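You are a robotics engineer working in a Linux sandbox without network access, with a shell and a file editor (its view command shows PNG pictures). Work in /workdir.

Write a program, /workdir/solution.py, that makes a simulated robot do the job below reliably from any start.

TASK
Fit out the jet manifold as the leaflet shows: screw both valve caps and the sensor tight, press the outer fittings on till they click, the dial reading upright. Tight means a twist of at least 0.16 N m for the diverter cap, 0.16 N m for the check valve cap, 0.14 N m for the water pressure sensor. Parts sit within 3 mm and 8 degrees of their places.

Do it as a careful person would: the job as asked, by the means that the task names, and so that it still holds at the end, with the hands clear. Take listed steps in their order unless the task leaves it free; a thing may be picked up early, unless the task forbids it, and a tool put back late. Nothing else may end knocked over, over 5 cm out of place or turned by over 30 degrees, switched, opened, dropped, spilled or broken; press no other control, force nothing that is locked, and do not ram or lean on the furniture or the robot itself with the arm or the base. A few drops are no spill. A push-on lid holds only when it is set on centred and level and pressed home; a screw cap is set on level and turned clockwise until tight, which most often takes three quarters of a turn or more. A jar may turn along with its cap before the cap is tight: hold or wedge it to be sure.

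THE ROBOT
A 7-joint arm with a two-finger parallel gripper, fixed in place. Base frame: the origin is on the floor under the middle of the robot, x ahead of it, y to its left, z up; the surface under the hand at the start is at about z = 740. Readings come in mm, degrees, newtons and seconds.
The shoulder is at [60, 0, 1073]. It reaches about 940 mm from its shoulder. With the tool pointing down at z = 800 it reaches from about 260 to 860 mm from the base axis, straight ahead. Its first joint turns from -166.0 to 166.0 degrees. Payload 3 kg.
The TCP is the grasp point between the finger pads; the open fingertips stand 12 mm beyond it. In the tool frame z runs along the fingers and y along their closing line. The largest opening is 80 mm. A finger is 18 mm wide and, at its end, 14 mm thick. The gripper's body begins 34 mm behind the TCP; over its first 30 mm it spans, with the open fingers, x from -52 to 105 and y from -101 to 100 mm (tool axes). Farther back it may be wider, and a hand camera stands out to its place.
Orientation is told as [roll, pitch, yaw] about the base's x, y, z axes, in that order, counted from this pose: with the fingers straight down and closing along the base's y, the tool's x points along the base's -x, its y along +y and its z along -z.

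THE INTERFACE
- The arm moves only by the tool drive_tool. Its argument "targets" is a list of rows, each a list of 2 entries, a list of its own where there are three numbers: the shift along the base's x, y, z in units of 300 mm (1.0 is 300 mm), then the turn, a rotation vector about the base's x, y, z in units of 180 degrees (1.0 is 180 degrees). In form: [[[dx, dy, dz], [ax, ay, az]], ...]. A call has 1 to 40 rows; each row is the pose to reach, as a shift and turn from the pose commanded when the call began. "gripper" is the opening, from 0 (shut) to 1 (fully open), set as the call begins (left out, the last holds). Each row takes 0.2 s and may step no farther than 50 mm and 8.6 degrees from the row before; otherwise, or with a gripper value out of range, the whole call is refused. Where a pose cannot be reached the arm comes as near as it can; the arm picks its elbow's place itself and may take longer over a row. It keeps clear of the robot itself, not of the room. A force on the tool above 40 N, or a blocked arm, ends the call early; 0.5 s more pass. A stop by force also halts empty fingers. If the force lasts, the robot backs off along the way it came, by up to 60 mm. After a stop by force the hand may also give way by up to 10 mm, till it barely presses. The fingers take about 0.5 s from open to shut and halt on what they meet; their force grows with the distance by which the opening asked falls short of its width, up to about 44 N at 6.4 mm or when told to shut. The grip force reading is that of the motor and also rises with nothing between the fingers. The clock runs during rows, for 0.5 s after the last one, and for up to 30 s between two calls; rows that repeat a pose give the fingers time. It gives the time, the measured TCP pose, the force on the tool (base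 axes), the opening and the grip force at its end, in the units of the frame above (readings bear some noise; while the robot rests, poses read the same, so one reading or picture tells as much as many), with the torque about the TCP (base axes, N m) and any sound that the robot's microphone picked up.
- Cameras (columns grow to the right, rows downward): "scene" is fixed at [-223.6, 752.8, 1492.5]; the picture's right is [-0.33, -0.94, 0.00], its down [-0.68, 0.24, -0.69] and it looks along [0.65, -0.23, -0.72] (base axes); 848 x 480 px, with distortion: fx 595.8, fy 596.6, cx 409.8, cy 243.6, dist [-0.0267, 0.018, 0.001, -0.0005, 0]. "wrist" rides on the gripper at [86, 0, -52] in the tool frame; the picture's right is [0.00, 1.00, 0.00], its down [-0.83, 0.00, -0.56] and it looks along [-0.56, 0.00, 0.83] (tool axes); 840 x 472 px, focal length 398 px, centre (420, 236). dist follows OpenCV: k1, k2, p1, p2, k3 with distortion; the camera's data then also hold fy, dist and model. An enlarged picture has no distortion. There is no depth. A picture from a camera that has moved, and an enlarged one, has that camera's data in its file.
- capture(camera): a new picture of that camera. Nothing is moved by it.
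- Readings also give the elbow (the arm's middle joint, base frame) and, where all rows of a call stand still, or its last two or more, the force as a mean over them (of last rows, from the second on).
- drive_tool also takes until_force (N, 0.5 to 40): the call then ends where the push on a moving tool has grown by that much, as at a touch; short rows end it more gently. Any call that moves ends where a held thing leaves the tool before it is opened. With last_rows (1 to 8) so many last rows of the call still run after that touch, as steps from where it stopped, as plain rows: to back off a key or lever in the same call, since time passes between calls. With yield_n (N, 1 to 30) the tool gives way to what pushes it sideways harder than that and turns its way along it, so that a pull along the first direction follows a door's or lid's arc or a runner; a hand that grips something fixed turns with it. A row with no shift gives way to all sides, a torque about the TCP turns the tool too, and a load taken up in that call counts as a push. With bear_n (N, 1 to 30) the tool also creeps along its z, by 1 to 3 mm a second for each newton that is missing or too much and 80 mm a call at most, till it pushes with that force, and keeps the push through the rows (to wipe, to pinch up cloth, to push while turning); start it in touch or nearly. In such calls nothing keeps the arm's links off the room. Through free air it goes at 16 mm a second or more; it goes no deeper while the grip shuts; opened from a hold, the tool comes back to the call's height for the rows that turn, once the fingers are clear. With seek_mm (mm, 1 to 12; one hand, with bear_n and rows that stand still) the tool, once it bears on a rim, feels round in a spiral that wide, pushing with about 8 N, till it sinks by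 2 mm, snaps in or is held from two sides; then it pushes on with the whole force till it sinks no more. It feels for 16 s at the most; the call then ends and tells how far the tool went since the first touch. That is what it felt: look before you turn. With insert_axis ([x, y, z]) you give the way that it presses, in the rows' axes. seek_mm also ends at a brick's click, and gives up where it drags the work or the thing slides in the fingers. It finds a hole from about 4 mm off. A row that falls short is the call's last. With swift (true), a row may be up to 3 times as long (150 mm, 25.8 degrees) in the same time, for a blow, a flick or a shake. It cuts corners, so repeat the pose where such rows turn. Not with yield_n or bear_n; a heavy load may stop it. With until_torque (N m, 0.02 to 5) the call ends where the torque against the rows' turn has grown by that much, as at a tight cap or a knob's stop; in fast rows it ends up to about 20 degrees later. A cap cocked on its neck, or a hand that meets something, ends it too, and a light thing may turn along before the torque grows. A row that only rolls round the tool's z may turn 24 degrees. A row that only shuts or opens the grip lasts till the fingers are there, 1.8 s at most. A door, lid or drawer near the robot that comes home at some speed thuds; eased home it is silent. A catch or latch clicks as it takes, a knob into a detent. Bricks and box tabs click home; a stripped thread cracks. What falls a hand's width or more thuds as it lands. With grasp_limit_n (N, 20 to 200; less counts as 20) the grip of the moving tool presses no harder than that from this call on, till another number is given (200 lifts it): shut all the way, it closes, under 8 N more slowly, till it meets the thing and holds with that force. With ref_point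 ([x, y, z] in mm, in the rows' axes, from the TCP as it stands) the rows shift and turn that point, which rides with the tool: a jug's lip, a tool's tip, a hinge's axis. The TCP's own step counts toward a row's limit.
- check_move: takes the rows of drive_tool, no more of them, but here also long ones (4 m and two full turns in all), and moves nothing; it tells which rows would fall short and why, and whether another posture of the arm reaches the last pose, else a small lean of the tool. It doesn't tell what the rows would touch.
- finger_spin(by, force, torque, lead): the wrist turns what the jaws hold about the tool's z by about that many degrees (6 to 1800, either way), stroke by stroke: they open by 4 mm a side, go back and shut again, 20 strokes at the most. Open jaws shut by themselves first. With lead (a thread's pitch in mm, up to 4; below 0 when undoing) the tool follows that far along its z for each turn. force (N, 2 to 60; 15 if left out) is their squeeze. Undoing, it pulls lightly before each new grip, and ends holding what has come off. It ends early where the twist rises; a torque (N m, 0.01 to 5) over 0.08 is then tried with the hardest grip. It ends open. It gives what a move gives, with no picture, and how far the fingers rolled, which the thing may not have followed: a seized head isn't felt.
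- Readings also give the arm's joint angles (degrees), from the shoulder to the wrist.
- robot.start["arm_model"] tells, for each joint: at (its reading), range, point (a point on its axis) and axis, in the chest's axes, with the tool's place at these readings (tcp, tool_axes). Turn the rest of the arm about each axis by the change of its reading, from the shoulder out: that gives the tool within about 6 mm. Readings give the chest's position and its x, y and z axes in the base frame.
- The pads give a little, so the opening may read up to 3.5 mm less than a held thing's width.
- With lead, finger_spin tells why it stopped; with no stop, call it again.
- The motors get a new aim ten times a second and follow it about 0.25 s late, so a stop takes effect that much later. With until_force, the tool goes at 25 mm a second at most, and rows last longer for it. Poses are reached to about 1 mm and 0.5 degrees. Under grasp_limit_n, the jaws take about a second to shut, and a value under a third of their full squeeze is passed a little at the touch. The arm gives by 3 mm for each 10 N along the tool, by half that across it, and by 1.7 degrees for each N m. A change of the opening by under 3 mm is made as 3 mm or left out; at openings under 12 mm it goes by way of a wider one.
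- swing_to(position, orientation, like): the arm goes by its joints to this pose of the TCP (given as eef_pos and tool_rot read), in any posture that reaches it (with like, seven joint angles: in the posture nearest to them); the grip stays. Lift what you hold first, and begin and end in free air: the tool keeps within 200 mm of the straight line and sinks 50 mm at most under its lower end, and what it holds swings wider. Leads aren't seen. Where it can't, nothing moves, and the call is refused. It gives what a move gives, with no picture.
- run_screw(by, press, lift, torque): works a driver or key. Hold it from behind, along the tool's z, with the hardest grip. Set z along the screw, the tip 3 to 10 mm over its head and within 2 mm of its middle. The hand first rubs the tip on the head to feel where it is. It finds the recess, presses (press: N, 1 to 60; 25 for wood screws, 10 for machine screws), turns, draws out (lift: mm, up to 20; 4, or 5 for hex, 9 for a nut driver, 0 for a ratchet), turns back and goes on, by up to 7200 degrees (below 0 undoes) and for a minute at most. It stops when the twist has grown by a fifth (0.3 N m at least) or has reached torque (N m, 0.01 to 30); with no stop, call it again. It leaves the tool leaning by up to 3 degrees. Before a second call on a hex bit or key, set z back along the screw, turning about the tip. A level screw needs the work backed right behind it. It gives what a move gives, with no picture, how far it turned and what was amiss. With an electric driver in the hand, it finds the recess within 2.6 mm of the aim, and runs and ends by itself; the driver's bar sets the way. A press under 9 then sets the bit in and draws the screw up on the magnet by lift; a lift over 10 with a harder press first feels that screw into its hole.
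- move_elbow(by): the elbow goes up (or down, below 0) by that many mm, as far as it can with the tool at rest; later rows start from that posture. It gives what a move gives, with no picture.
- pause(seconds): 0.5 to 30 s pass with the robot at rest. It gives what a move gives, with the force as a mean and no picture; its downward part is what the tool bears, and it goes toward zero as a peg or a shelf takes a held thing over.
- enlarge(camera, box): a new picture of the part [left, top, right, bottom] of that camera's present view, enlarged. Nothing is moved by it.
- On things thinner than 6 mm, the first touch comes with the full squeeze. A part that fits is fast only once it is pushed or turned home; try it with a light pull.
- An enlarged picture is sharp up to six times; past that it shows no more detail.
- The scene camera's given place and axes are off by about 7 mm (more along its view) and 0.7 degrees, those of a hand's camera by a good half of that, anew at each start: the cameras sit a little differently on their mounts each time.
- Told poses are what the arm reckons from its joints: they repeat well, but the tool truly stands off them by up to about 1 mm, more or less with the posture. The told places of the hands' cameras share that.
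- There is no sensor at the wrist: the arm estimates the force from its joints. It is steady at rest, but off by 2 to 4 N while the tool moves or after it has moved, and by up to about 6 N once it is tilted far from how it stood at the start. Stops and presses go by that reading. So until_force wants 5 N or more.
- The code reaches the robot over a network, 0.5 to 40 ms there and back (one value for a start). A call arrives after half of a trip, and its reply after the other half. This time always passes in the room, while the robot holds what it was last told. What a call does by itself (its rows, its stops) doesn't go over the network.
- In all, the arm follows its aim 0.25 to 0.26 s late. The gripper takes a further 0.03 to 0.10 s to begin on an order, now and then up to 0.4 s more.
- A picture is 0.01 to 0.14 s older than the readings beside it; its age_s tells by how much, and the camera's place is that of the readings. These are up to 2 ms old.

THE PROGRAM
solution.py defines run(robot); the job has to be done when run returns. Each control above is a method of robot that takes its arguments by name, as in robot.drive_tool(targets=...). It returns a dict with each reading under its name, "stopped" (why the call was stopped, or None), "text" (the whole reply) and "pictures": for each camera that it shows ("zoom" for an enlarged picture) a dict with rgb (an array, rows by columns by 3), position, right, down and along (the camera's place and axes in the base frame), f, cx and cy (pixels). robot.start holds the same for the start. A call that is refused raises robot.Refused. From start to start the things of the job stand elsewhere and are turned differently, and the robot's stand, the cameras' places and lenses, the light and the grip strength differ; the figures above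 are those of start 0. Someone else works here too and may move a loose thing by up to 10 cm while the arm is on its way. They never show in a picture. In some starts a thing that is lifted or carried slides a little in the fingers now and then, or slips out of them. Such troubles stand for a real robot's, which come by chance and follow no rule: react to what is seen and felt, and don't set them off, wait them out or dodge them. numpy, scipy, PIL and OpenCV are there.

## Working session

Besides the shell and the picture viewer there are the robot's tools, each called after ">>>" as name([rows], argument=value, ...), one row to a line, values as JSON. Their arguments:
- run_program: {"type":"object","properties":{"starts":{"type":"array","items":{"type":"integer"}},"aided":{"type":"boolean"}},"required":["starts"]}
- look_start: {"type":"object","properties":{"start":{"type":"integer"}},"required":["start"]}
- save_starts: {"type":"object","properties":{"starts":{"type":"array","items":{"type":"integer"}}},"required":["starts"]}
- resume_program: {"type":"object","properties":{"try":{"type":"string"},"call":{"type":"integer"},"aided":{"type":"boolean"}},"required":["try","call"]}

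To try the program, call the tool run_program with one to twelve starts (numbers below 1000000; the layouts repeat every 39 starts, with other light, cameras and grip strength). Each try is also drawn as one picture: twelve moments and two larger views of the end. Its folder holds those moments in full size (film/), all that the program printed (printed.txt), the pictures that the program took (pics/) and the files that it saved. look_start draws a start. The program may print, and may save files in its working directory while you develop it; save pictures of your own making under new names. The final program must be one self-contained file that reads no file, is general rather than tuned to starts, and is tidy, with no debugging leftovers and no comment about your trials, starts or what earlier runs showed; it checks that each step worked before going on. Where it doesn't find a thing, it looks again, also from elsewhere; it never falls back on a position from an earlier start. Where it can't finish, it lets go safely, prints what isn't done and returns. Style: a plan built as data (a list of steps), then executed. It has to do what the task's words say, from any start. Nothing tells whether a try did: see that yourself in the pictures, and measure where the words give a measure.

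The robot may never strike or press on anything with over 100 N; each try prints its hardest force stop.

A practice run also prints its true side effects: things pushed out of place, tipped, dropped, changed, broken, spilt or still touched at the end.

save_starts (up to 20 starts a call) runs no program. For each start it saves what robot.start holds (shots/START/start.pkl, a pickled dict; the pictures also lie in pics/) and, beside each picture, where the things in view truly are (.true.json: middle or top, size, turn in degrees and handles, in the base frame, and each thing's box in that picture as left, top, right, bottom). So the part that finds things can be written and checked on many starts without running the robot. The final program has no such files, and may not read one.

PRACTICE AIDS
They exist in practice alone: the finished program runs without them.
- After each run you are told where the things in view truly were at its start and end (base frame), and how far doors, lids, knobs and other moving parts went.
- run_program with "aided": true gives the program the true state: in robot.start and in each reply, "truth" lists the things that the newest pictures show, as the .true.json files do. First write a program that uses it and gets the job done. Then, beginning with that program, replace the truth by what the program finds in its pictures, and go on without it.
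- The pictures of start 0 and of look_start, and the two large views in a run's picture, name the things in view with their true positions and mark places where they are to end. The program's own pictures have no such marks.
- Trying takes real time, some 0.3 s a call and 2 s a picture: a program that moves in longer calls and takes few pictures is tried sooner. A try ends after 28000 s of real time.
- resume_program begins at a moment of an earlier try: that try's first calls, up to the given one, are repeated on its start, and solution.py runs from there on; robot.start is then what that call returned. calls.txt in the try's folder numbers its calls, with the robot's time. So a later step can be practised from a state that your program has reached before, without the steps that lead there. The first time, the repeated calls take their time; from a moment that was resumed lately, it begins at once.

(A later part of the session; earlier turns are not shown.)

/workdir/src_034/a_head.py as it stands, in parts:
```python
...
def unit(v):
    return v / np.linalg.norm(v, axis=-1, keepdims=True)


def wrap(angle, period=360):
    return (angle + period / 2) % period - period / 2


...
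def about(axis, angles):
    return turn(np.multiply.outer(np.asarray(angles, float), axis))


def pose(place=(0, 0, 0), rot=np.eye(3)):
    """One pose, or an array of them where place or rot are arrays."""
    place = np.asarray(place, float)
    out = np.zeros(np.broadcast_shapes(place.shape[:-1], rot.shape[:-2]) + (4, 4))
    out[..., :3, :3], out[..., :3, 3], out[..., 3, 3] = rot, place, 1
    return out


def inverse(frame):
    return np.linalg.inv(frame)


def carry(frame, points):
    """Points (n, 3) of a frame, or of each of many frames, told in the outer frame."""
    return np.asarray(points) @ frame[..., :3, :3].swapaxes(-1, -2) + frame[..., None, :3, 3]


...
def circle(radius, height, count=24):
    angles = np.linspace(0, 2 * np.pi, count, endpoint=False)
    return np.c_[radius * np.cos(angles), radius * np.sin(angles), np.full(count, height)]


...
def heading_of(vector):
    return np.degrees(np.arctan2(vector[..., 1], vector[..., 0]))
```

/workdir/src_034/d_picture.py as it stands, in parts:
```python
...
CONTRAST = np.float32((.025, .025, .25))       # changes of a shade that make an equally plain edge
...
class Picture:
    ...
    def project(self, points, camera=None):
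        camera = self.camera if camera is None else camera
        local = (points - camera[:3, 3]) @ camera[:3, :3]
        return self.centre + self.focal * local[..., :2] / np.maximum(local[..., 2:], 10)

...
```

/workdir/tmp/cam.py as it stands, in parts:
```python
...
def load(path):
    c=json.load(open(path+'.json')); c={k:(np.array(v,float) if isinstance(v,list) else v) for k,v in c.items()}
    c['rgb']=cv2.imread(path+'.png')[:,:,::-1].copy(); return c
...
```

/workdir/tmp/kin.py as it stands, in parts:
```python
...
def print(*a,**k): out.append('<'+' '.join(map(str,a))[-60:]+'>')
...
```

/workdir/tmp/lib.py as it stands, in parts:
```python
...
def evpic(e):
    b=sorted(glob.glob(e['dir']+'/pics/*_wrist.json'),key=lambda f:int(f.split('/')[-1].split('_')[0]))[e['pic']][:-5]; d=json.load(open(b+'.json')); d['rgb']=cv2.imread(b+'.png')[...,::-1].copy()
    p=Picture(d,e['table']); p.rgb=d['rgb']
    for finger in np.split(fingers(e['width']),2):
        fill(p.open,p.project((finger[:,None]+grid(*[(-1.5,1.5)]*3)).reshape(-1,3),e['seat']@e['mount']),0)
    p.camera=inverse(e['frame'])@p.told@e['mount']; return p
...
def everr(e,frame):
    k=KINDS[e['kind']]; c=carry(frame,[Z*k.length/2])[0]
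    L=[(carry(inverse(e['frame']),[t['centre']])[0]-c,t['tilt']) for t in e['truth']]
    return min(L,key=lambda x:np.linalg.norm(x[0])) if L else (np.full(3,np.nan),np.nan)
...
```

View /workdir/tmp/gate1.png

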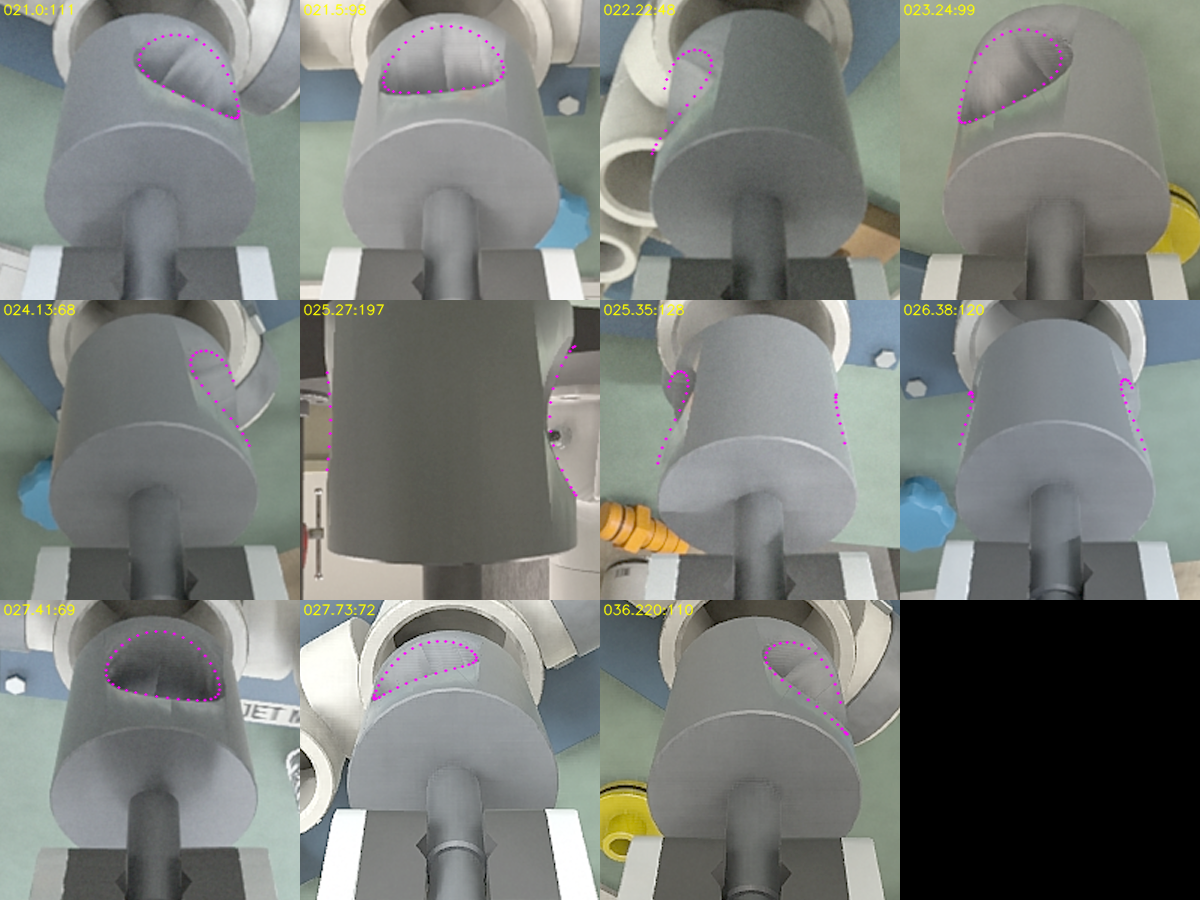

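```bash
cd /workdir && sed -n 60,108p src/d_picture.py; cat > tmp/gate2.py <<'E'
exec(open('/workdir/tmp/lib.py').read())
D=pickle.load(open('/workdir/tmp/gateD.pkl','rb'))
def grain(p,blur,floor,pre=0):
    s=p.shades[...,:3]/CONTRAST/8
    if pre: s=cv2.GaussianBlur(s,(0,0),pre)
    x,y=cv2.Sobel(s,-1,1,0),cv2.Sobel(s,-1,0,1)
    f=np.dstack([(x*x-y*y).sum(2),2*(x*y).sum(2)]); f*=p.open[...,None]/(np.linalg.norm(f,axis=2,keepdims=True)+floor)
    return cv2.GaussianBlur(f,(0,0),blur)
def prof(p,g,frame,r,z0,thr):
    x,z,_=circle(r,0,72).T; rim=np.c_[x,np.sqrt(20.5**2-x**2),z+z0]
    spun=frame@pose(rot=about(Z,range(360))); pts=carry(spun,rim); n=unit(pts-carry(spun,rim*(0,0,1)))
    w=np.clip(((unit(p.camera[:3,3]-pts)*n).sum(2)-thr)*10,0,1)
    px=np.float32(p.project(pts)); t=np.roll(px,1,1)-np.roll(px,-1,1); L=np.linalg.norm(t,axis=2); x,y=np.moveaxis(unit(t),2,0)
    s=(cv2.remap(g,px,None,cv2.INTER_LINEAR)*np.dstack([y*y-x*x,-2*x*y])).sum(2)
    return (s*w).reshape(2,180,-1).sum((0,2)),w.reshape(2,180,-1).sum((0,2))
V=[(floor,pre,r,thr) for floor,pre in ((.05,0),(.01,0),(.01,.8),(.002,.8)) for r in (12,12.4) for thr in (.05,.15)]
R={v:[] for v in V}
for d in D:
    p=evpic(d['e']); G={}
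    for v in V:
        if v[:2] not in G: G[v[:2]]=grain(p,.7,*v[:2])
        R[v].append(prof(p,G[v[:2]],d['e']['after'],v[2],20,v[3]))
pickle.dump(R,open('/workdir/tmp/gateR.pkl','wb'))
for v in V:
    out=[]
    for what in ('look','reach','hover'):
        E=[]
        for d,(s,w) in zip(D,R[v]):
            if d['what']!=what: continue
            pr=gaussian_filter1d(s/np.sqrt(w+5),1.5,mode='wrap'); a=np.arange(-30,31); k=a[pr[a].argmax()]
            E.append(abs(d['err']-k))
        E=np.array(E); out.append(f'{what} med {np.median(E):.1f} >3:{(E>3.5).sum()} >5:{(E>5.5).sum()} >8:{(E>8).sum()}')
    print(v,*out)
E
time python3 tmp/gate2.py
```

```text
    shades = np.dstack([(scaled[..., 0] - scaled[..., 1]) / total,
                        (scaled[..., 2] - scaled[..., 1]) / total, light, stripes])
    green = np.float32(likeness(shades[::8, ::8], "table") > .6)
    near, weight = (cv2.GaussianBlur(layer * green, (0, 0), 6) for layer in (light[::8, ::8], 1))
    shades[..., 2] -= cv2.resize(near / (weight + .03), rgb.shape[1::-1])
    return shades


class Picture:
    """A picture without distortion, its colours told against the table's."""

    def __init__(self, data, table):
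        self.told = pose(data["position"], np.c_[data["right"], data["down"], data["along"]])
        self.focal, self.centre = data["f"], np.array([data["cx"], data["cy"]]) - .5
        rgb = data["rgb"]
        if "dist" in data:
            lens = np.array([[self.focal, 0, self.centre[0]], [0, self.focal, self.centre[1]], Z])
            real = lens.copy()
            real[1, 1] = data["fy"]
            rgb = cv2.undistort(rgb, real, np.array(data["dist"]), None, lens)
        self.size = np.array(rgb.shape[1::-1])
        self.table = table_colour(rgb)
        if self.table is None:
            self.table = table
        self.shades = shades_of(rgb, self.table)
        self.camera = self.told
        self.open = np.ones(rgb.shape[:2], np.uint8)     # where the hand is not in the way

    def project(self, points, camera=None):
        camera = self.camera if camera is None else camera
        local = (points - camera[:3, 3]) @ camera[:3, :3]
        return self.centre + self.focal * local[..., :2] / np.maximum(local[..., 2:], 10)

    def outline(self, corners):
        """Pixels that span a convex thing, as far as it lies before the camera."""
        depths = (corners - self.camera[:3, 3]) @ self.camera[:3, 2:3] - 11
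        seen = depths[:, 0] > 0
        near, far = corners[seen, None], corners[~seen]
        cuts = near + (far - near) * depths[seen, None] / (depths[seen, None] - depths[~seen])
        return self.project(np.vstack([corners[seen], cuts.reshape(-1, 3)]))

    def distance(self, points):
        return np.linalg.norm(points - self.camera[:3, 3], axis=-1)

    def shows(self, pixels):
        cells = np.int32(np.clip(pixels + .5, 0, self.size - 1))
        inside = ((pixels >= 0) & (pixels <= self.size - 1)).all(-1)
        return inside & (self.open[cells[..., 1], cells[..., 0]] > 0)

(0.05, 0, 12, 0.05) look med 2.0 >3:14 >5:3 >8:0 reach med 2.0 >3:14 >5:2 >8:1 hover med 2.7 >3:27 >5:17 >8:6
(0.05, 0, 12, 0.15) look med 2.9 >3:25 >5:11 >8:9 reach med 2.2 >3:16 >5:1 >8:1 hover med 2.2 >3:23 >5:10 >8:2
(0.05, 0, 12.4, 0.05) look med 1.0 >3:2 >5:0 >8:0 reach med 1.0 >3:1 >5:0 >8:0 hover med 1.2 >3:21 >5:11 >8:4
(0.05, 0, 12.4, 0.15) look med 1.0 >3:11 >5:10 >8:8 reach med 1.0 >3:2 >5:1 >8:1 hover med 1.9 >3:12 >5:6 >8:0
(0.01, 0, 12, 0.05) look med 2.0 >3:14 >5:7 >8:4 reach med 2.9 >3:17 >5:2 >8:1 hover med 2.6 >3:25 >5:10 >8:4
(0.01, 0, 12, 0.15) look med 3.0 >3:25 >5:13 >8:12 reach med 2.9 >3:21 >5:1 >8:1 hover med 2.8 >3:25 >5:9 >8:3
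(0.01, 0, 12.4, 0.05) look med 1.0 >3:6 >5:4 >8:4 reach med 1.0 >3:1 >5:0 >8:0 hover med 1.9 >3:19 >5:9 >8:3
(0.01, 0, 12.4, 0.15) look med 2.0 >3:13 >5:13 >8:10 reach med 1.0 >3:1 >5:1 >8:1 hover med 1.9 >3:12 >5:4 >8:0
(0.01, 0.8, 12, 0.05) look med 2.1 >3:16 >5:8 >8:4 reach med 2.9 >3:18 >5:1 >8:1 hover med 2.6 >3:25 >5:11 >8:2
(0.01, 0.8, 12, 0.15) look med 3.0 >3:24 >5:13 >8:13 reach med 2.9 >3:20 >5:1 >8:1 hover med 2.7 >3:25 >5:9 >8:2
(0.01, 0.8, 12.4, 0.05) look med 1.0 >3:6 >5:3 >8:3 reach med 1.0 >3:1 >5:0 >8:0 hover med 1.9 >3:19 >5:10 >8:3
(0.01, 0.8, 12.4, 0.15) look med 2.0 >3:13 >5:13 >8:11 reach med 1.0 >3:2 >5:1 >8:1 hover med 1.9 >3:13 >5:7 >8:0
(0.002, 0.8, 12, 0.05) look med 2.9 >3:19 >5:10 >8:7 reach med 3.0 >3:20 >5:2 >8:1 hover med 2.9 >3:31 >5:10 >8:2
(0.002, 0.8, 12, 0.15) look med 3.0 >3:25 >5:14 >8:14 reach med 3.0 >3:21 >5:4 >8:3 hover med 2.9 >3:30 >5:10 >8:2
(0.002, 0.8, 12.4, 0.05) look med 1.1 >3:11 >5:7 >8:7 reach med 1.0 >3:1 >5:0 >8:0 hover med 1.8 >3:19 >5:8 >8:3
(0.002, 0.8, 12.4, 0.15) look med 2.0 >3:15 >5:14 >8:13 reach med 1.0 >3:1 >5:1 >8:1 hover med 1.9 >3:15 >5:5 >8:0
real	1m32.962s
user	1m17.863s
sys	0m0.837s
```

```bash
cd /workdir && cat > tmp/gate3.py <<'E'
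exec(open('/workdir/tmp/gate2.py').read().split("V=[")[0])
V=[(r,z0,thr) for r in (12.3,12.5,12.7) for z0 in (19.7,20,20.3) for thr in (.05,.1,.15)]
R={v:[] for v in V}
for d in D:
    p=evpic(d['e']); g=p.grain(.7)
    for v in V: R[v].append(prof(p,g,d['e']['after'],*v))
pickle.dump(R,open('/workdir/tmp/gateR.pkl','wb'))
for v in V:
    out=[]
    for what in ('look','reach','hover'):
        E=[];F=0;P=[]
        for d,(s,w) in zip(D,R[v]):
            if d['what']!=what: continue
            pr=gaussian_filter1d(s/np.sqrt(w+5),1.5,mode='wrap'); a=np.arange(-30,31); k=a[pr[a].argmax()]
            E.append(abs(d['err']-k)); F+=abs(wrap(pr.argmax()-d['err'],180))>8; P.append(pr[k])
        E=np.array(E); out.append(f'{what} rms {np.sqrt(np.mean(E**2)):.1f} >3:{(E>3.5).sum()} >5:{(E>5.5).sum()} >8:{(E>8).sum()} full {F} pk {np.mean(P):.2f} |')
    print(v,*out)
E
time python3 tmp/gate3.py
```

```text
(12.3, 19.7, 0.05) look rms 2.0 >3:5 >5:0 >8:0 full 2 pk 2.87 | reach rms 2.6 >3:6 >5:2 >8:1 full 1 pk 2.82 | hover rms 4.4 >3:19 >5:9 >8:4 full 5 pk 2.25 |
(12.3, 19.7, 0.1) look rms 5.6 >3:11 >5:5 >8:4 full 5 pk 2.51 | reach rms 2.5 >3:5 >5:1 >8:1 full 1 pk 2.66 | hover rms 3.4 >3:15 >5:7 >8:2 full 2 pk 2.07 |
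(12.3, 19.7, 0.15) look rms 8.3 >3:18 >5:12 >8:9 full 12 pk 2.20 | reach rms 2.4 >3:4 >5:1 >8:1 full 1 pk 2.52 | hover rms 2.9 >3:13 >5:5 >8:1 full 1 pk 1.94 |
(12.3, 20, 0.05) look rms 1.9 >3:4 >5:0 >8:0 full 2 pk 2.82 | reach rms 1.8 >3:4 >5:0 >8:0 full 0 pk 2.85 | hover rms 5.2 >3:22 >5:12 >8:4 full 5 pk 2.19 |
(12.3, 20, 0.1) look rms 5.5 >3:10 >5:5 >8:4 full 5 pk 2.46 | reach rms 2.3 >3:3 >5:1 >8:1 full 1 pk 2.68 | hover rms 3.5 >3:16 >5:8 >8:1 full 1 pk 2.01 |
(12.3, 20, 0.15) look rms 8.1 >3:16 >5:11 >8:8 full 10 pk 2.15 | reach rms 2.2 >3:3 >5:1 >8:1 full 1 pk 2.55 | hover rms 2.9 >3:13 >5:6 >8:0 full 0 pk 1.87 |
(12.3, 20.3, 0.05) look rms 1.8 >3:3 >5:0 >8:0 full 2 pk 2.74 | reach rms 1.8 >3:4 >5:0 >8:0 full 0 pk 2.79 | hover rms 5.8 >3:25 >5:15 >8:6 full 13 pk 2.09 |
(12.3, 20.3, 0.1) look rms 5.5 >3:10 >5:5 >8:4 full 5 pk 2.39 | reach rms 2.3 >3:4 >5:1 >8:1 full 1 pk 2.62 | hover rms 4.6 >3:20 >5:9 >8:4 full 7 pk 1.89 |
(12.3, 20.3, 0.15) look rms 8.0 >3:15 >5:10 >8:8 full 9 pk 2.08 | reach rms 1.8 >3:3 >5:0 >8:0 full 0 pk 2.48 | hover rms 3.0 >3:13 >5:6 >8:1 full 4 pk 1.75 |
(12.5, 19.7, 0.05) look rms 2.7 >3:2 >5:1 >8:1 full 3 pk 2.93 | reach rms 1.3 >3:0 >5:0 >8:0 full 0 pk 2.97 | hover rms 4.9 >3:17 >5:10 >8:4 full 5 pk 2.28 |
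(12.5, 19.7, 0.1) look rms 5.4 >3:8 >5:4 >8:4 full 5 pk 2.56 | reach rms 2.0 >3:1 >5:1 >8:1 full 1 pk 2.80 | hover rms 3.2 >3:17 >5:7 >8:1 full 1 pk 2.09 |
(12.5, 19.7, 0.15) look rms 8.1 >3:12 >5:11 >8:9 full 12 pk 2.24 | reach rms 2.0 >3:1 >5:1 >8:1 full 1 pk 2.64 | hover rms 2.7 >3:13 >5:6 >8:0 full 0 pk 1.94 |
(12.5, 20, 0.05) look rms 2.7 >3:2 >5:1 >8:1 full 3 pk 2.86 | reach rms 1.3 >3:1 >5:0 >8:0 full 0 pk 2.92 | hover rms 5.0 >3:20 >5:11 >8:4 full 9 pk 2.18 |
(12.5, 20, 0.1) look rms 5.3 >3:7 >5:4 >8:4 full 5 pk 2.49 | reach rms 2.0 >3:1 >5:1 >8:1 full 1 pk 2.74 | hover rms 3.2 >3:16 >5:7 >8:1 full 1 pk 1.98 |
(12.5, 20, 0.15) look rms 8.0 >3:11 >5:9 >8:8 full 11 pk 2.17 | reach rms 1.9 >3:1 >5:1 >8:1 full 1 pk 2.59 | hover rms 2.8 >3:13 >5:7 >8:0 full 0 pk 1.83 |
(12.5, 20.3, 0.05) look rms 2.7 >3:3 >5:1 >8:1 full 3 pk 2.76 | reach rms 1.2 >3:1 >5:0 >8:0 full 0 pk 2.77 | hover rms 5.6 >3:23 >5:14 >8:6 full 13 pk 2.05 |
(12.5, 20.3, 0.1) look rms 5.3 >3:7 >5:4 >8:4 full 5 pk 2.39 | reach rms 1.2 >3:0 >5:0 >8:0 full 0 pk 2.59 | hover rms 5.0 >3:21 >5:9 >8:4 full 7 pk 1.84 |
(12.5, 20.3, 0.15) look rms 7.8 >3:11 >5:9 >8:8 full 10 pk 2.08 | reach rms 1.2 >3:1 >5:0 >8:0 full 0 pk 2.44 | hover rms 3.0 >3:16 >5:7 >8:1 full 4 pk 1.69 |
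(12.7, 19.7, 0.05) look rms 2.6 >3:1 >5:1 >8:1 full 3 pk 2.96 | reach rms 0.9 >3:0 >5:0 >8:0 full 0 pk 3.06 | hover rms 4.6 >3:13 >5:9 >8:3 full 4 pk 2.26 |
(12.7, 19.7, 0.1) look rms 5.2 >3:6 >5:4 >8:4 full 5 pk 2.59 | reach rms 1.9 >3:1 >5:1 >8:1 full 1 pk 2.87 | hover rms 3.0 >3:12 >5:6 >8:1 full 1 pk 2.06 |
(12.7, 19.7, 0.15) look rms 7.8 >3:11 >5:9 >8:8 full 11 pk 2.25 | reach rms 1.8 >3:1 >5:1 >8:1 full 1 pk 2.71 | hover rms 2.5 >3:10 >5:5 >8:0 full 0 pk 1.90 |
(12.7, 20, 0.05) look rms 2.6 >3:1 >5:1 >8:1 full 3 pk 2.87 | reach rms 0.8 >3:0 >5:0 >8:0 full 0 pk 2.92 | hover rms 5.3 >3:18 >5:9 >8:5 full 8 pk 2.13 |
(12.7, 20, 0.1) look rms 5.2 >3:6 >5:4 >8:4 full 5 pk 2.50 | reach rms 0.8 >3:0 >5:0 >8:0 full 0 pk 2.73 | hover rms 4.2 >3:16 >5:7 >8:3 full 3 pk 1.93 |
(12.7, 20, 0.15) look rms 7.8 >3:11 >5:9 >8:8 full 11 pk 2.17 | reach rms 1.7 >3:1 >5:1 >8:1 full 1 pk 2.57 | hover rms 2.7 >3:14 >5:5 >8:1 full 3 pk 1.77 |
(12.7, 20.3, 0.05) look rms 2.7 >3:2 >5:2 >8:1 full 3 pk 2.75 | reach rms 0.8 >3:0 >5:0 >8:0 full 0 pk 2.69 | hover rms 6.8 >3:22 >5:11 >8:8 full 14 pk 1.99 |
(12.7, 20.3, 0.1) look rms 5.2 >3:6 >5:4 >8:4 full 5 pk 2.38 | reach rms 0.8 >3:0 >5:0 >8:0 full 0 pk 2.50 | hover rms 6.0 >3:21 >5:9 >8:6 full 8 pk 1.78 |
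(12.7, 20.3, 0.15) look rms 8.4 >3:12 >5:9 >8:9 full 10 pk 2.06 | reach rms 0.9 >3:0 >5:0 >8:0 full 0 pk 2.34 | hover rms 3.3 >3:17 >5:6 >8:3 full 5 pk 1.61 |
real	1m1.838s
user	1m0.998s
sys	0m0.406s
```

```bash
cd /workdir && cat > tmp/gate4.py <<'E'
exec(open('/workdir/tmp/gate2.py').read().split("V=[")[0])
V=[(r,z0,thr) for r in (12.7,12.9,13.1) for z0 in (19.5,20) for thr in (.05,.15)]
R={v:[] for v in V}
for d in D:
    p=evpic(d['e']); g=p.grain(.7)
    for v in V: R[v].append(prof(p,g,d['e']['after'],*v))
pickle.dump(R,open('/workdir/tmp/gateR.pkl','wb'))
for v in V:
    out=[]
    for what in ('look','reach','hover'):
        E=[];F=0;P=[]
        for d,(s,w) in zip(D,R[v]):
            if d['what']!=what: continue
            pr=gaussian_filter1d(s/np.sqrt(w+5),1.5,mode='wrap'); a=np.arange(-30,31); k=a[pr[a].argmax()]
            E.append(abs(d['err']-k)); F+=abs(wrap(pr.argmax()-d['err'],180))>8; P.append(pr[k])
        E=np.array(E); out.append(f'{what} rms {np.sqrt(np.mean(E**2)):.1f} >3:{(E>3.5).sum()} >5:{(E>5.5).sum()} >8:{(E>8).sum()} full {F} pk {np.mean(P):.2f} |')
    print(v,*out)
last=None
for d,(s,w) in zip(D,R[12.9,19.5,.15]):
    pr=gaussian_filter1d(s/np.sqrt(w+5),1.5,mode='wrap'); a=np.arange(-30,31); k=a[pr[a].argmax()]
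    if d['what']=='reach': last=d
    if d['what']=='hover' and (abs(k-d['err'])>3.5 or abs(d['err']-last['err'])>2.5):
        e=d['e']; eye=carry(inverse(e['after']@pose(rot=about(Z,d['err']))),evpic(e).camera[None,:3,3])[0]
        print(d['tag'],f"twist {d['err']-last['err']:.0f} est-true {k-d['err']:.0f} peak {pr[k]:.2f} at-true {pr[int(round(d['err']))]:.2f} at-last {pr[int(round(last['err']))]:.2f} facing {wrap(heading_of(eye)-90,180):.0f} poserr",(everr(e,e['after'])[0]@e['tool'][:3,:3]).round(1))
E
time python3 tmp/gate4.py
```

```text
(12.7, 19.5, 0.05) look rms 2.6 >3:1 >5:1 >8:1 full 3 pk 3.01 | reach rms 1.1 >3:1 >5:0 >8:0 full 0 pk 3.10 | hover rms 3.7 >3:12 >5:8 >8:2 full 3 pk 2.32 |
(12.7, 19.5, 0.15) look rms 7.9 >3:12 >5:10 >8:9 full 12 pk 2.30 | reach rms 1.8 >3:1 >5:1 >8:1 full 1 pk 2.74 | hover rms 2.5 >3:10 >5:6 >8:0 full 0 pk 1.97 |
(12.7, 20, 0.05) look rms 2.6 >3:1 >5:1 >8:1 full 3 pk 2.87 | reach rms 0.8 >3:0 >5:0 >8:0 full 0 pk 2.92 | hover rms 5.3 >3:18 >5:9 >8:5 full 8 pk 2.13 |
(12.7, 20, 0.15) look rms 7.8 >3:11 >5:9 >8:8 full 11 pk 2.17 | reach rms 1.7 >3:1 >5:1 >8:1 full 1 pk 2.57 | hover rms 2.7 >3:14 >5:5 >8:1 full 3 pk 1.77 |
(12.9, 19.5, 0.05) look rms 2.6 >3:1 >5:1 >8:1 full 3 pk 3.03 | reach rms 0.8 >3:0 >5:0 >8:0 full 0 pk 3.15 | hover rms 4.3 >3:13 >5:6 >8:3 full 4 pk 2.27 |
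(12.9, 19.5, 0.15) look rms 8.4 >3:13 >5:10 >8:10 full 12 pk 2.31 | reach rms 1.8 >3:1 >5:1 >8:1 full 1 pk 2.78 | hover rms 2.5 >3:11 >5:3 >8:0 full 0 pk 1.91 |
(12.9, 20, 0.05) look rms 2.7 >3:2 >5:1 >8:1 full 3 pk 2.86 | reach rms 0.8 >3:0 >5:0 >8:0 full 0 pk 2.84 | hover rms 5.9 >3:21 >5:10 >8:7 full 11 pk 2.05 |
(12.9, 20, 0.15) look rms 7.7 >3:10 >5:8 >8:8 full 11 pk 2.15 | reach rms 0.9 >3:0 >5:0 >8:0 full 1 pk 2.47 | hover rms 3.0 >3:17 >5:5 >8:2 full 4 pk 1.69 |
(13.1, 19.5, 0.05) look rms 2.7 >3:2 >5:1 >8:1 full 3 pk 3.02 | reach rms 1.1 >3:0 >5:0 >8:0 full 0 pk 3.12 | hover rms 4.7 >3:19 >5:7 >8:4 full 5 pk 2.18 |
(13.1, 19.5, 0.15) look rms 8.2 >3:11 >5:10 >8:9 full 11 pk 2.30 | reach rms 2.0 >3:1 >5:1 >8:1 full 1 pk 2.73 | hover rms 2.9 >3:17 >5:4 >8:1 full 1 pk 1.82 |
(13.1, 20, 0.05) look rms 2.9 >3:5 >5:1 >8:1 full 3 pk 2.82 | reach rms 1.3 >3:0 >5:0 >8:0 full 0 pk 2.72 | hover rms 6.8 >3:22 >5:11 >8:8 full 11 pk 1.97 |
(13.1, 20, 0.15) look rms 8.4 >3:13 >5:10 >8:9 full 11 pk 2.12 | reach rms 1.4 >3:1 >5:0 >8:0 full 1 pk 2.34 | hover rms 3.5 >3:19 >5:9 >8:3 full 4 pk 1.60 |
021.0:111 twist -3 est-true 0 peak 2.69 at-true 2.69 at-last 1.78 facing 28 poserr [-0.   0.7  0.4]
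021.22:48 twist 4 est-true -7 peak 1.57 at-true 0.21 at-last 1.12 facing -59 poserr [ 0.3  0.2 -0.1]
021.3:131 twist -3 est-true -1 peak 2.16 at-true 2.14 at-last 1.61 facing 30 poserr [ 0.5 -0.8  0.1]
022.16:68 twist 3 est-true -3 peak 1.13 at-true 0.87 at-last 1.13 facing -71 poserr [-0.3  0.3  0.4]
022.22:48 twist 1 est-true -5 peak 1.86 at-true 0.52 at-last 0.75 facing -59 poserr [ 0.2 -0.2 -0.4]
023.19:87 twist 3 est-true 0 peak 1.07 at-true 1.07 at-last 0.68 facing 84 poserr [ 1.  -0.7  0.1]
023.21:70 twist -3 est-true -7 peak 0.84 at-true 0.29 at-last 0.10 facing 51 poserr [ 0.7  0.1 -0.6]
023.24:94 twist 9 est-true -5 peak 1.74 at-true 0.80 at-last 1.38 facing -32 poserr [ 0.9  0.1 -2.2]
023.24:99 twist 9 est-true -2 peak 3.49 at-true 3.15 at-last 1.66 facing -31 poserr [ 2.6  0.4 -2.4]
023.24:147 twist -1 est-true -4 peak 1.32 at-true 0.87 at-last 0.73 facing 61 poserr [ 0.6 -0.2 -0.5]
023.25:251 twist -5 est-true -1 peak 2.52 at-true 2.50 at-last 1.53 facing 31 poserr [0.4 0.2 1.4]
023.26:68 twist -6 est-true -2 peak 1.27 at-true 1.10 at-last 0.76 facing 37 poserr [ 0.1  0.8 -0.8]
023.34:148 twist 10 est-true -1 peak 2.30 at-true 2.27 at-last 0.40 facing -29 poserr [0.2 0.5 0.3]
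024.10:48 twist -4 est-true -0 peak 2.80 at-true 2.80 at-last 1.77 facing 31 poserr [ 1.2 -0.1  0.2]
024.15:68 twist 0 est-true -5 peak 1.30 at-true 0.48 at-last 0.48 facing -65 poserr [ 0.6  0.3 -0.1]
024.8:48 twist 2 est-true -6 peak 0.56 at-true 0.36 at-last 0.44 facing 76 poserr [-2.5  0.1  3. ]
025.27:197 twist -3 est-true -1 peak 3.38 at-true 3.22 at-last 2.24 facing 79 poserr [ 0.5  0.3 -0.4]
025.30:69 twist 15 est-true -2 peak 2.06 at-true 1.87 at-last 0.59 facing -60 poserr [-1.2  0.4  3.1]
025.32:66 twist 3 est-true -1 peak 2.37 at-true 2.34 at-last 2.03 facing -40 poserr [ 0.5 -0.4  0.1]
025.38:94 twist -0 est-true -5 peak 1.00 at-true 0.71 at-last 0.71 facing 78 poserr [ 0.6 -0.5 -0.8]
026.38:120 twist 3 est-true -2 peak 1.33 at-true 1.11 at-last 1.31 facing 85 poserr [ 0.9  0.2 -0. ]
026.59:69 twist 1 est-true 4 peak 0.95 at-true 0.86 at-last 0.80 facing -73 poserr [-0.3  0.1  0.3]
027.43:424 twist -12 est-true -3 peak 3.68 at-true 2.17 at-last -0.12 facing -88 poserr [ 0.3 -0.5 -0.2]
027.50:48 twist 3 est-true 1 peak 2.51 at-true 2.43 at-last 1.55 facing -50 poserr [ 0.5 -0.4  0.1]
033.103:109 twist -1 est-true -4 peak 1.31 at-true 0.93 at-last 0.78 facing 52 poserr [ 1.2  0.3 -0.6]
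033.76:69 twist -0 est-true -5 peak 0.86 at-true 0.36 at-last 0.36 facing 78 poserr [ 1.1  0.1 -0.6]
036.258:89 twist -3 est-true -1 peak 1.95 at-true 1.90 at-last 1.44 facing 14 poserr [ 0.7  0.4 -0.2]
real	0m38.570s
user	0m38.335s
sys	0m0.313s
```

```bash
cd /workdir && cat tmp/sub.py; sed -n 1,20p src/e_planner.py; grep -n "def picks" -A32 src/e_planner.py; grep -n "def move" -A30 src/e_planner.py; sed -n 244,268p src/i_find.py; grep -n "def circle" -A6 src/a_head.py; cat tmp/kin.py | head -50
```

```text
def sub(f,a,b):
    s=open(f).read(); assert s.count(a)==1,(f,a,s.count(a)); open(f,'w').write(s.replace(a,b))
# ---------------------------------------------------------------- choosing how to hold and move

# A hold: the tool's pose, that pose in the part's frame once the pads have shut, the part's
# width there, the opening to come with, the posture to look from, and the cost of it all.
Holds = namedtuple("Holds", "tool grasp width opening joints cost")
Move = namedtuple("Move", "pick grasp width opening pick_joints goal place_joints cost")
LOOK_BACK = 70      # how far the hand stands back along its fingers for a close look


def square_holds(part, height):
    """Tool poses that close square across a part's axis, all round it and at all slants."""
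    if lies(part.pose):
        level = heading_of(np.cross(Z, part.pose[:3, 2]) @ part.pose[:3, :3]) - 90
        angles = grid(level + grid((0, 180), range(-24, 25, 8)).sum(1), range(-180, 180, 3))
    else:
        angles = grid(range(0, 360, 45 if part.kind is HANDWHEEL else 10), range(-180, 180, 6))
    rots = about(Z, angles[:, 0]) @ about(Y, angles[:, 1]) @ DOWN
    return part.pose @ pose(Z * height - rots[:, :, 2] * PAD, rots)


135:    def picks(self, part, heights, skew):
136-        """The best holds that the arm can reach, those like its present pose first; or None."""
137-        tools, grasps, widths, openings, cost = holds_on(part, heights, skew)
138-        if not len(cost):
139-            return None
140-        cost += self.qualms(tools) - 2 * resemblance(tools, self.arm.tool)
141-        best = cheapest(cost, np.c_[tools[:, :3, ::2].reshape(-1, 6) * 14, widths])[:1000]
142-        joints, effort = self.strokes(tools[best], tools[best] @ pose(-Z * LOOK_BACK), heights)
143-        free = np.isfinite(effort)
144-        best = best[free]
145-        return Holds(tools[best], grasps[best], widths[best], openings[best], joints[free],
146-                     cost[best] + effort[free]) if len(best) else None
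147-
148-    def move(self, holds, goals, prices, rise, heights):
149-        """The cheapest pair of a hold and a goal that is come to from rise above it, or None."""
150-        downward = holds.grasp[:, :3, 2] @ goals[:, 2, :3].T < -.37
151-        hold, goal = np.nonzero(downward & (prices < np.inf))
152-        tools = goals[goal] @ holds.grasp[hold]
153-        cost = holds.cost[hold] + prices[goal] + ((180 - lean_of(tools)) / 35) ** 2
154-        keep = cheapest(cost, np.c_[tools[:, :3, ::2].reshape(-1, 6) * 10, goals[goal, :3, 3],
155-                                    holds.width[hold] / 3])[:6000]
156-        cost[keep] += self.qualms(tools[keep])
157-        for width in np.unique(holds.width):
158-            some = keep[holds.width[hold[keep]] == width]
159-            cost[some] += heights.risk(tools[some], width + 7)
160-        keep = keep[np.argsort(cost[keep])]
161-        keep = keep[np.isfinite(cost[keep])]
162-        for start in range(0, min(len(keep), 1000), 200):
163-            some = keep[start:start + 200]
164-            joints, effort = self.strokes(tools[some], raised(tools[some], rise), heights)
165-            best = np.argmin(cost[some] + effort)
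166-            if np.isfinite(effort[best]):
167-                k = some[best]
148:    def move(self, holds, goals, prices, rise, heights):
149-        """The cheapest pair of a hold and a goal that is come to from rise above it, or None."""
150-        downward = holds.grasp[:, :3, 2] @ goals[:, 2, :3].T < -.37
151-        hold, goal = np.nonzero(downward & (prices < np.inf))
152-        tools = goals[goal] @ holds.grasp[hold]
153-        cost = holds.cost[hold] + prices[goal] + ((180 - lean_of(tools)) / 35) ** 2
154-        keep = cheapest(cost, np.c_[tools[:, :3, ::2].reshape(-1, 6) * 10, goals[goal, :3, 3],
155-                                    holds.width[hold] / 3])[:6000]
156-        cost[keep] += self.qualms(tools[keep])
157-        for width in np.unique(holds.width):
158-            some = keep[holds.width[hold[keep]] == width]
159-            cost[some] += heights.risk(tools[some], width + 7)
160-        keep = keep[np.argsort(cost[keep])]
161-        keep = keep[np.isfinite(cost[keep])]
162-        for start in range(0, min(len(keep), 1000), 200):
163-            some = keep[start:start + 200]
164-            joints, effort = self.strokes(tools[some], raised(tools[some], rise), heights)
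165-            best = np.argmin(cost[some] + effort)
166-            if np.isfinite(effort[best]):
167-                k = some[best]
168-                return Move(*(column[hold[k]] for column in holds[:5]), goals[goal[k]],
169-                            joints[best], cost[k] + effort[best])
170-        return None
        points = carry(inverse(part.pose) @ picture.camera, rays[:, None] * depths[:, None])
        radii = np.maximum(*(part.kind.radius(points[..., 2] + off) for off in (-.7, .7)))
        outside = np.maximum(np.hypot(points[..., 0], points[..., 1]) - radii, 0)
        hit = outside.min(1) < .8
        points = points[np.arange(len(rows)), outside.argmin(1)]
        if hit.any():
            hit &= patch.sees(carry(part.pose, points))
        self.points, self.ways = points[hit], grain[rows[hit], columns[hit]]

    def slid(self, picture, tool, grasp):
        """The grasp as it was; or another, if the part has plainly slid or swung in it."""
        if len(self.points) < 50:
            return grasp
        grain, camera = picture.grain(1.2), inverse(tool) @ picture.camera
        gaze = unit(Z * PAD - camera[:3, 3])

        def match(frames):
            pixels = np.float32(picture.project(carry(frames, self.points), camera))
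            return (cv2.remap(grain, pixels, None, cv2.INTER_LINEAR) * self.ways).sum(2).mean(1)

        def best(slides):
            """The best of some slides: across the gaze, to the side, along it, and a swing."""
            places = Z * PAD + slides[:, :3] @ [np.cross(Y, gaze), Y, gaze]
            frames = pose(places, about(Y, slides[:, 3])) @ pose(-Z * PAD) @ inverse(grasp)
            scores = np.concatenate([match(some) for some in np.array_split(frames, 8)])
81:def circle(radius, height, count=24):
82-    angles = np.linspace(0, 2 * np.pi, count, endpoint=False)
83-    return np.c_[radius * np.cos(angles), radius * np.sin(angles), np.full(count, height)]
84-
85-
86-def lean_of(frame):
87-    return np.degrees(np.arccos(np.clip(frame[..., 2, 2], -1, 1)))
"""Kinematic dry run with travel. args: LAYOUT[:SEED] ; seed>0 jitters parts, seed>=100 reshuffles them."""
exec(open('/workdir/tmp/lib.py').read())
out=[]
def print(*a,**k): out.append('<'+' '.join(map(str,a))[-60:]+'>')
class Refused(Exception): pass
class R: Refused=Refused
class KArm(Arm):
    def __init__(s,i):
        st=start(i); s.robot=R; s.kinematics=Kinematics(st); s.frame=exactM(i); s.heard=''; s.note(st); s.aim=s.measured; s.bound=s.tool; s.load=np.zeros((0,3)); s.force=np.zeros(3); s.between=0; s.n=0
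    def drive(s,goal,step=40,hold=0,opening=None,**o):
        if opening is not None: s.width=max(min(opening,80),s.between-GIVE)
        s.aim=s.frame@goal; s.n+=1
        if gap(s.aim,s.measured)>.01:
            j,r=s.kinematics.inverse(s.aim[None],s.joints); s.joints=j[0]; s.measured=s.aim if r[0] else s.kinematics.forward(j)[2][0]
        return True
    def swing(s,goal,joints,halvings=2): s.joints=joints; s.measured=s.aim=s.frame@goal; s.n+=1
    def rest(s): pass
    def spin(s,by,torque): return 0,True
class KEyes(Eyes):
    def __init__(s,arm,planner,i):
        s.arm,s.planner=arm,planner; d=start(i)['pictures']['wrist']; s.seat=inverse(arm.measured)@pose(d['position'],np.c_[d['right'],d['down'],d['along']]); s.mount=pose()
    def shoot(s): return None
class KScene(Scene):
    def find_all(s): s.survey(SURVEY+CLOSE_VIEWS)
    def review(s,*a): s.survey(SURVEY)
    def look_closely(s,part): pass
    def look_between_fingers(s,part,e): pass
    def look_in_hand(s,part,grasp): part.pose=s.arm.tool@inverse(grasp); return grasp
    def inspect(s,step,part,aside=0):
        middle=carry(pose(step.place),[step.kind.above(step.sunk).heart])[0]
        s.eyes.look(middle,(90 if middle[1]<1 else 180)+aside,50,170,s.heights())
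        if getattr(part,'put',0): part.pose=pose(step.place); return True
        return False
class K(Fitter):
    def __init__(s,i):
        s.arm=KArm(i); s.planner=Planner(s.arm); s.scene=KScene(s.arm,KEyes(s.arm,s.planner,i)); s.held=s.grasp=s.width=None; s.upset=s.fussy=False
        s.scene.parts,room=layout(i); s.scene.props=room[1:]
    def shut(s,part,width,leeway): s.arm.between=width; Fitter.shut(s,part,width,leeway)
    def let_go(s):
        part=s.held; s.arm.between=0; Fitter.let_go(s)
        if not any(map(part.is_at,PLAN)) and part.pose[2,3]<0: part.pose=rested(part.kind,part.pose)
    def lower(s,step,height): s.arm.go(raised(s.arm.target,height-s.foot())); s.held.put=1
    def press(s,u):
        s.arm.heard='snap'; k=s.held.kind
        if k.folds and abs(a:=wrap(heading_of((s.arm.tool@inverse(s.grasp))[:3,0]),360/k.folds))>5: out.append(f'ASKEW:{k.name[-5:]}{a:.0f}')
    def shift(s,part): out.append('s:'+part.kind.name[-5:]); Fitter.shift(s,part)
def is_free(sc,part):
    h=sc.heights(part); p=carry(part.pose,part.kind.skin[::3]); c=np.int32(p[:,:2]-h.CORNER)
    return (h.maps[1][c[:,1],c[:,0]]<20).all() and p[:,0].min()>-190 and p[:,1].min()>-410
def jumble(f,seed,i):
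```

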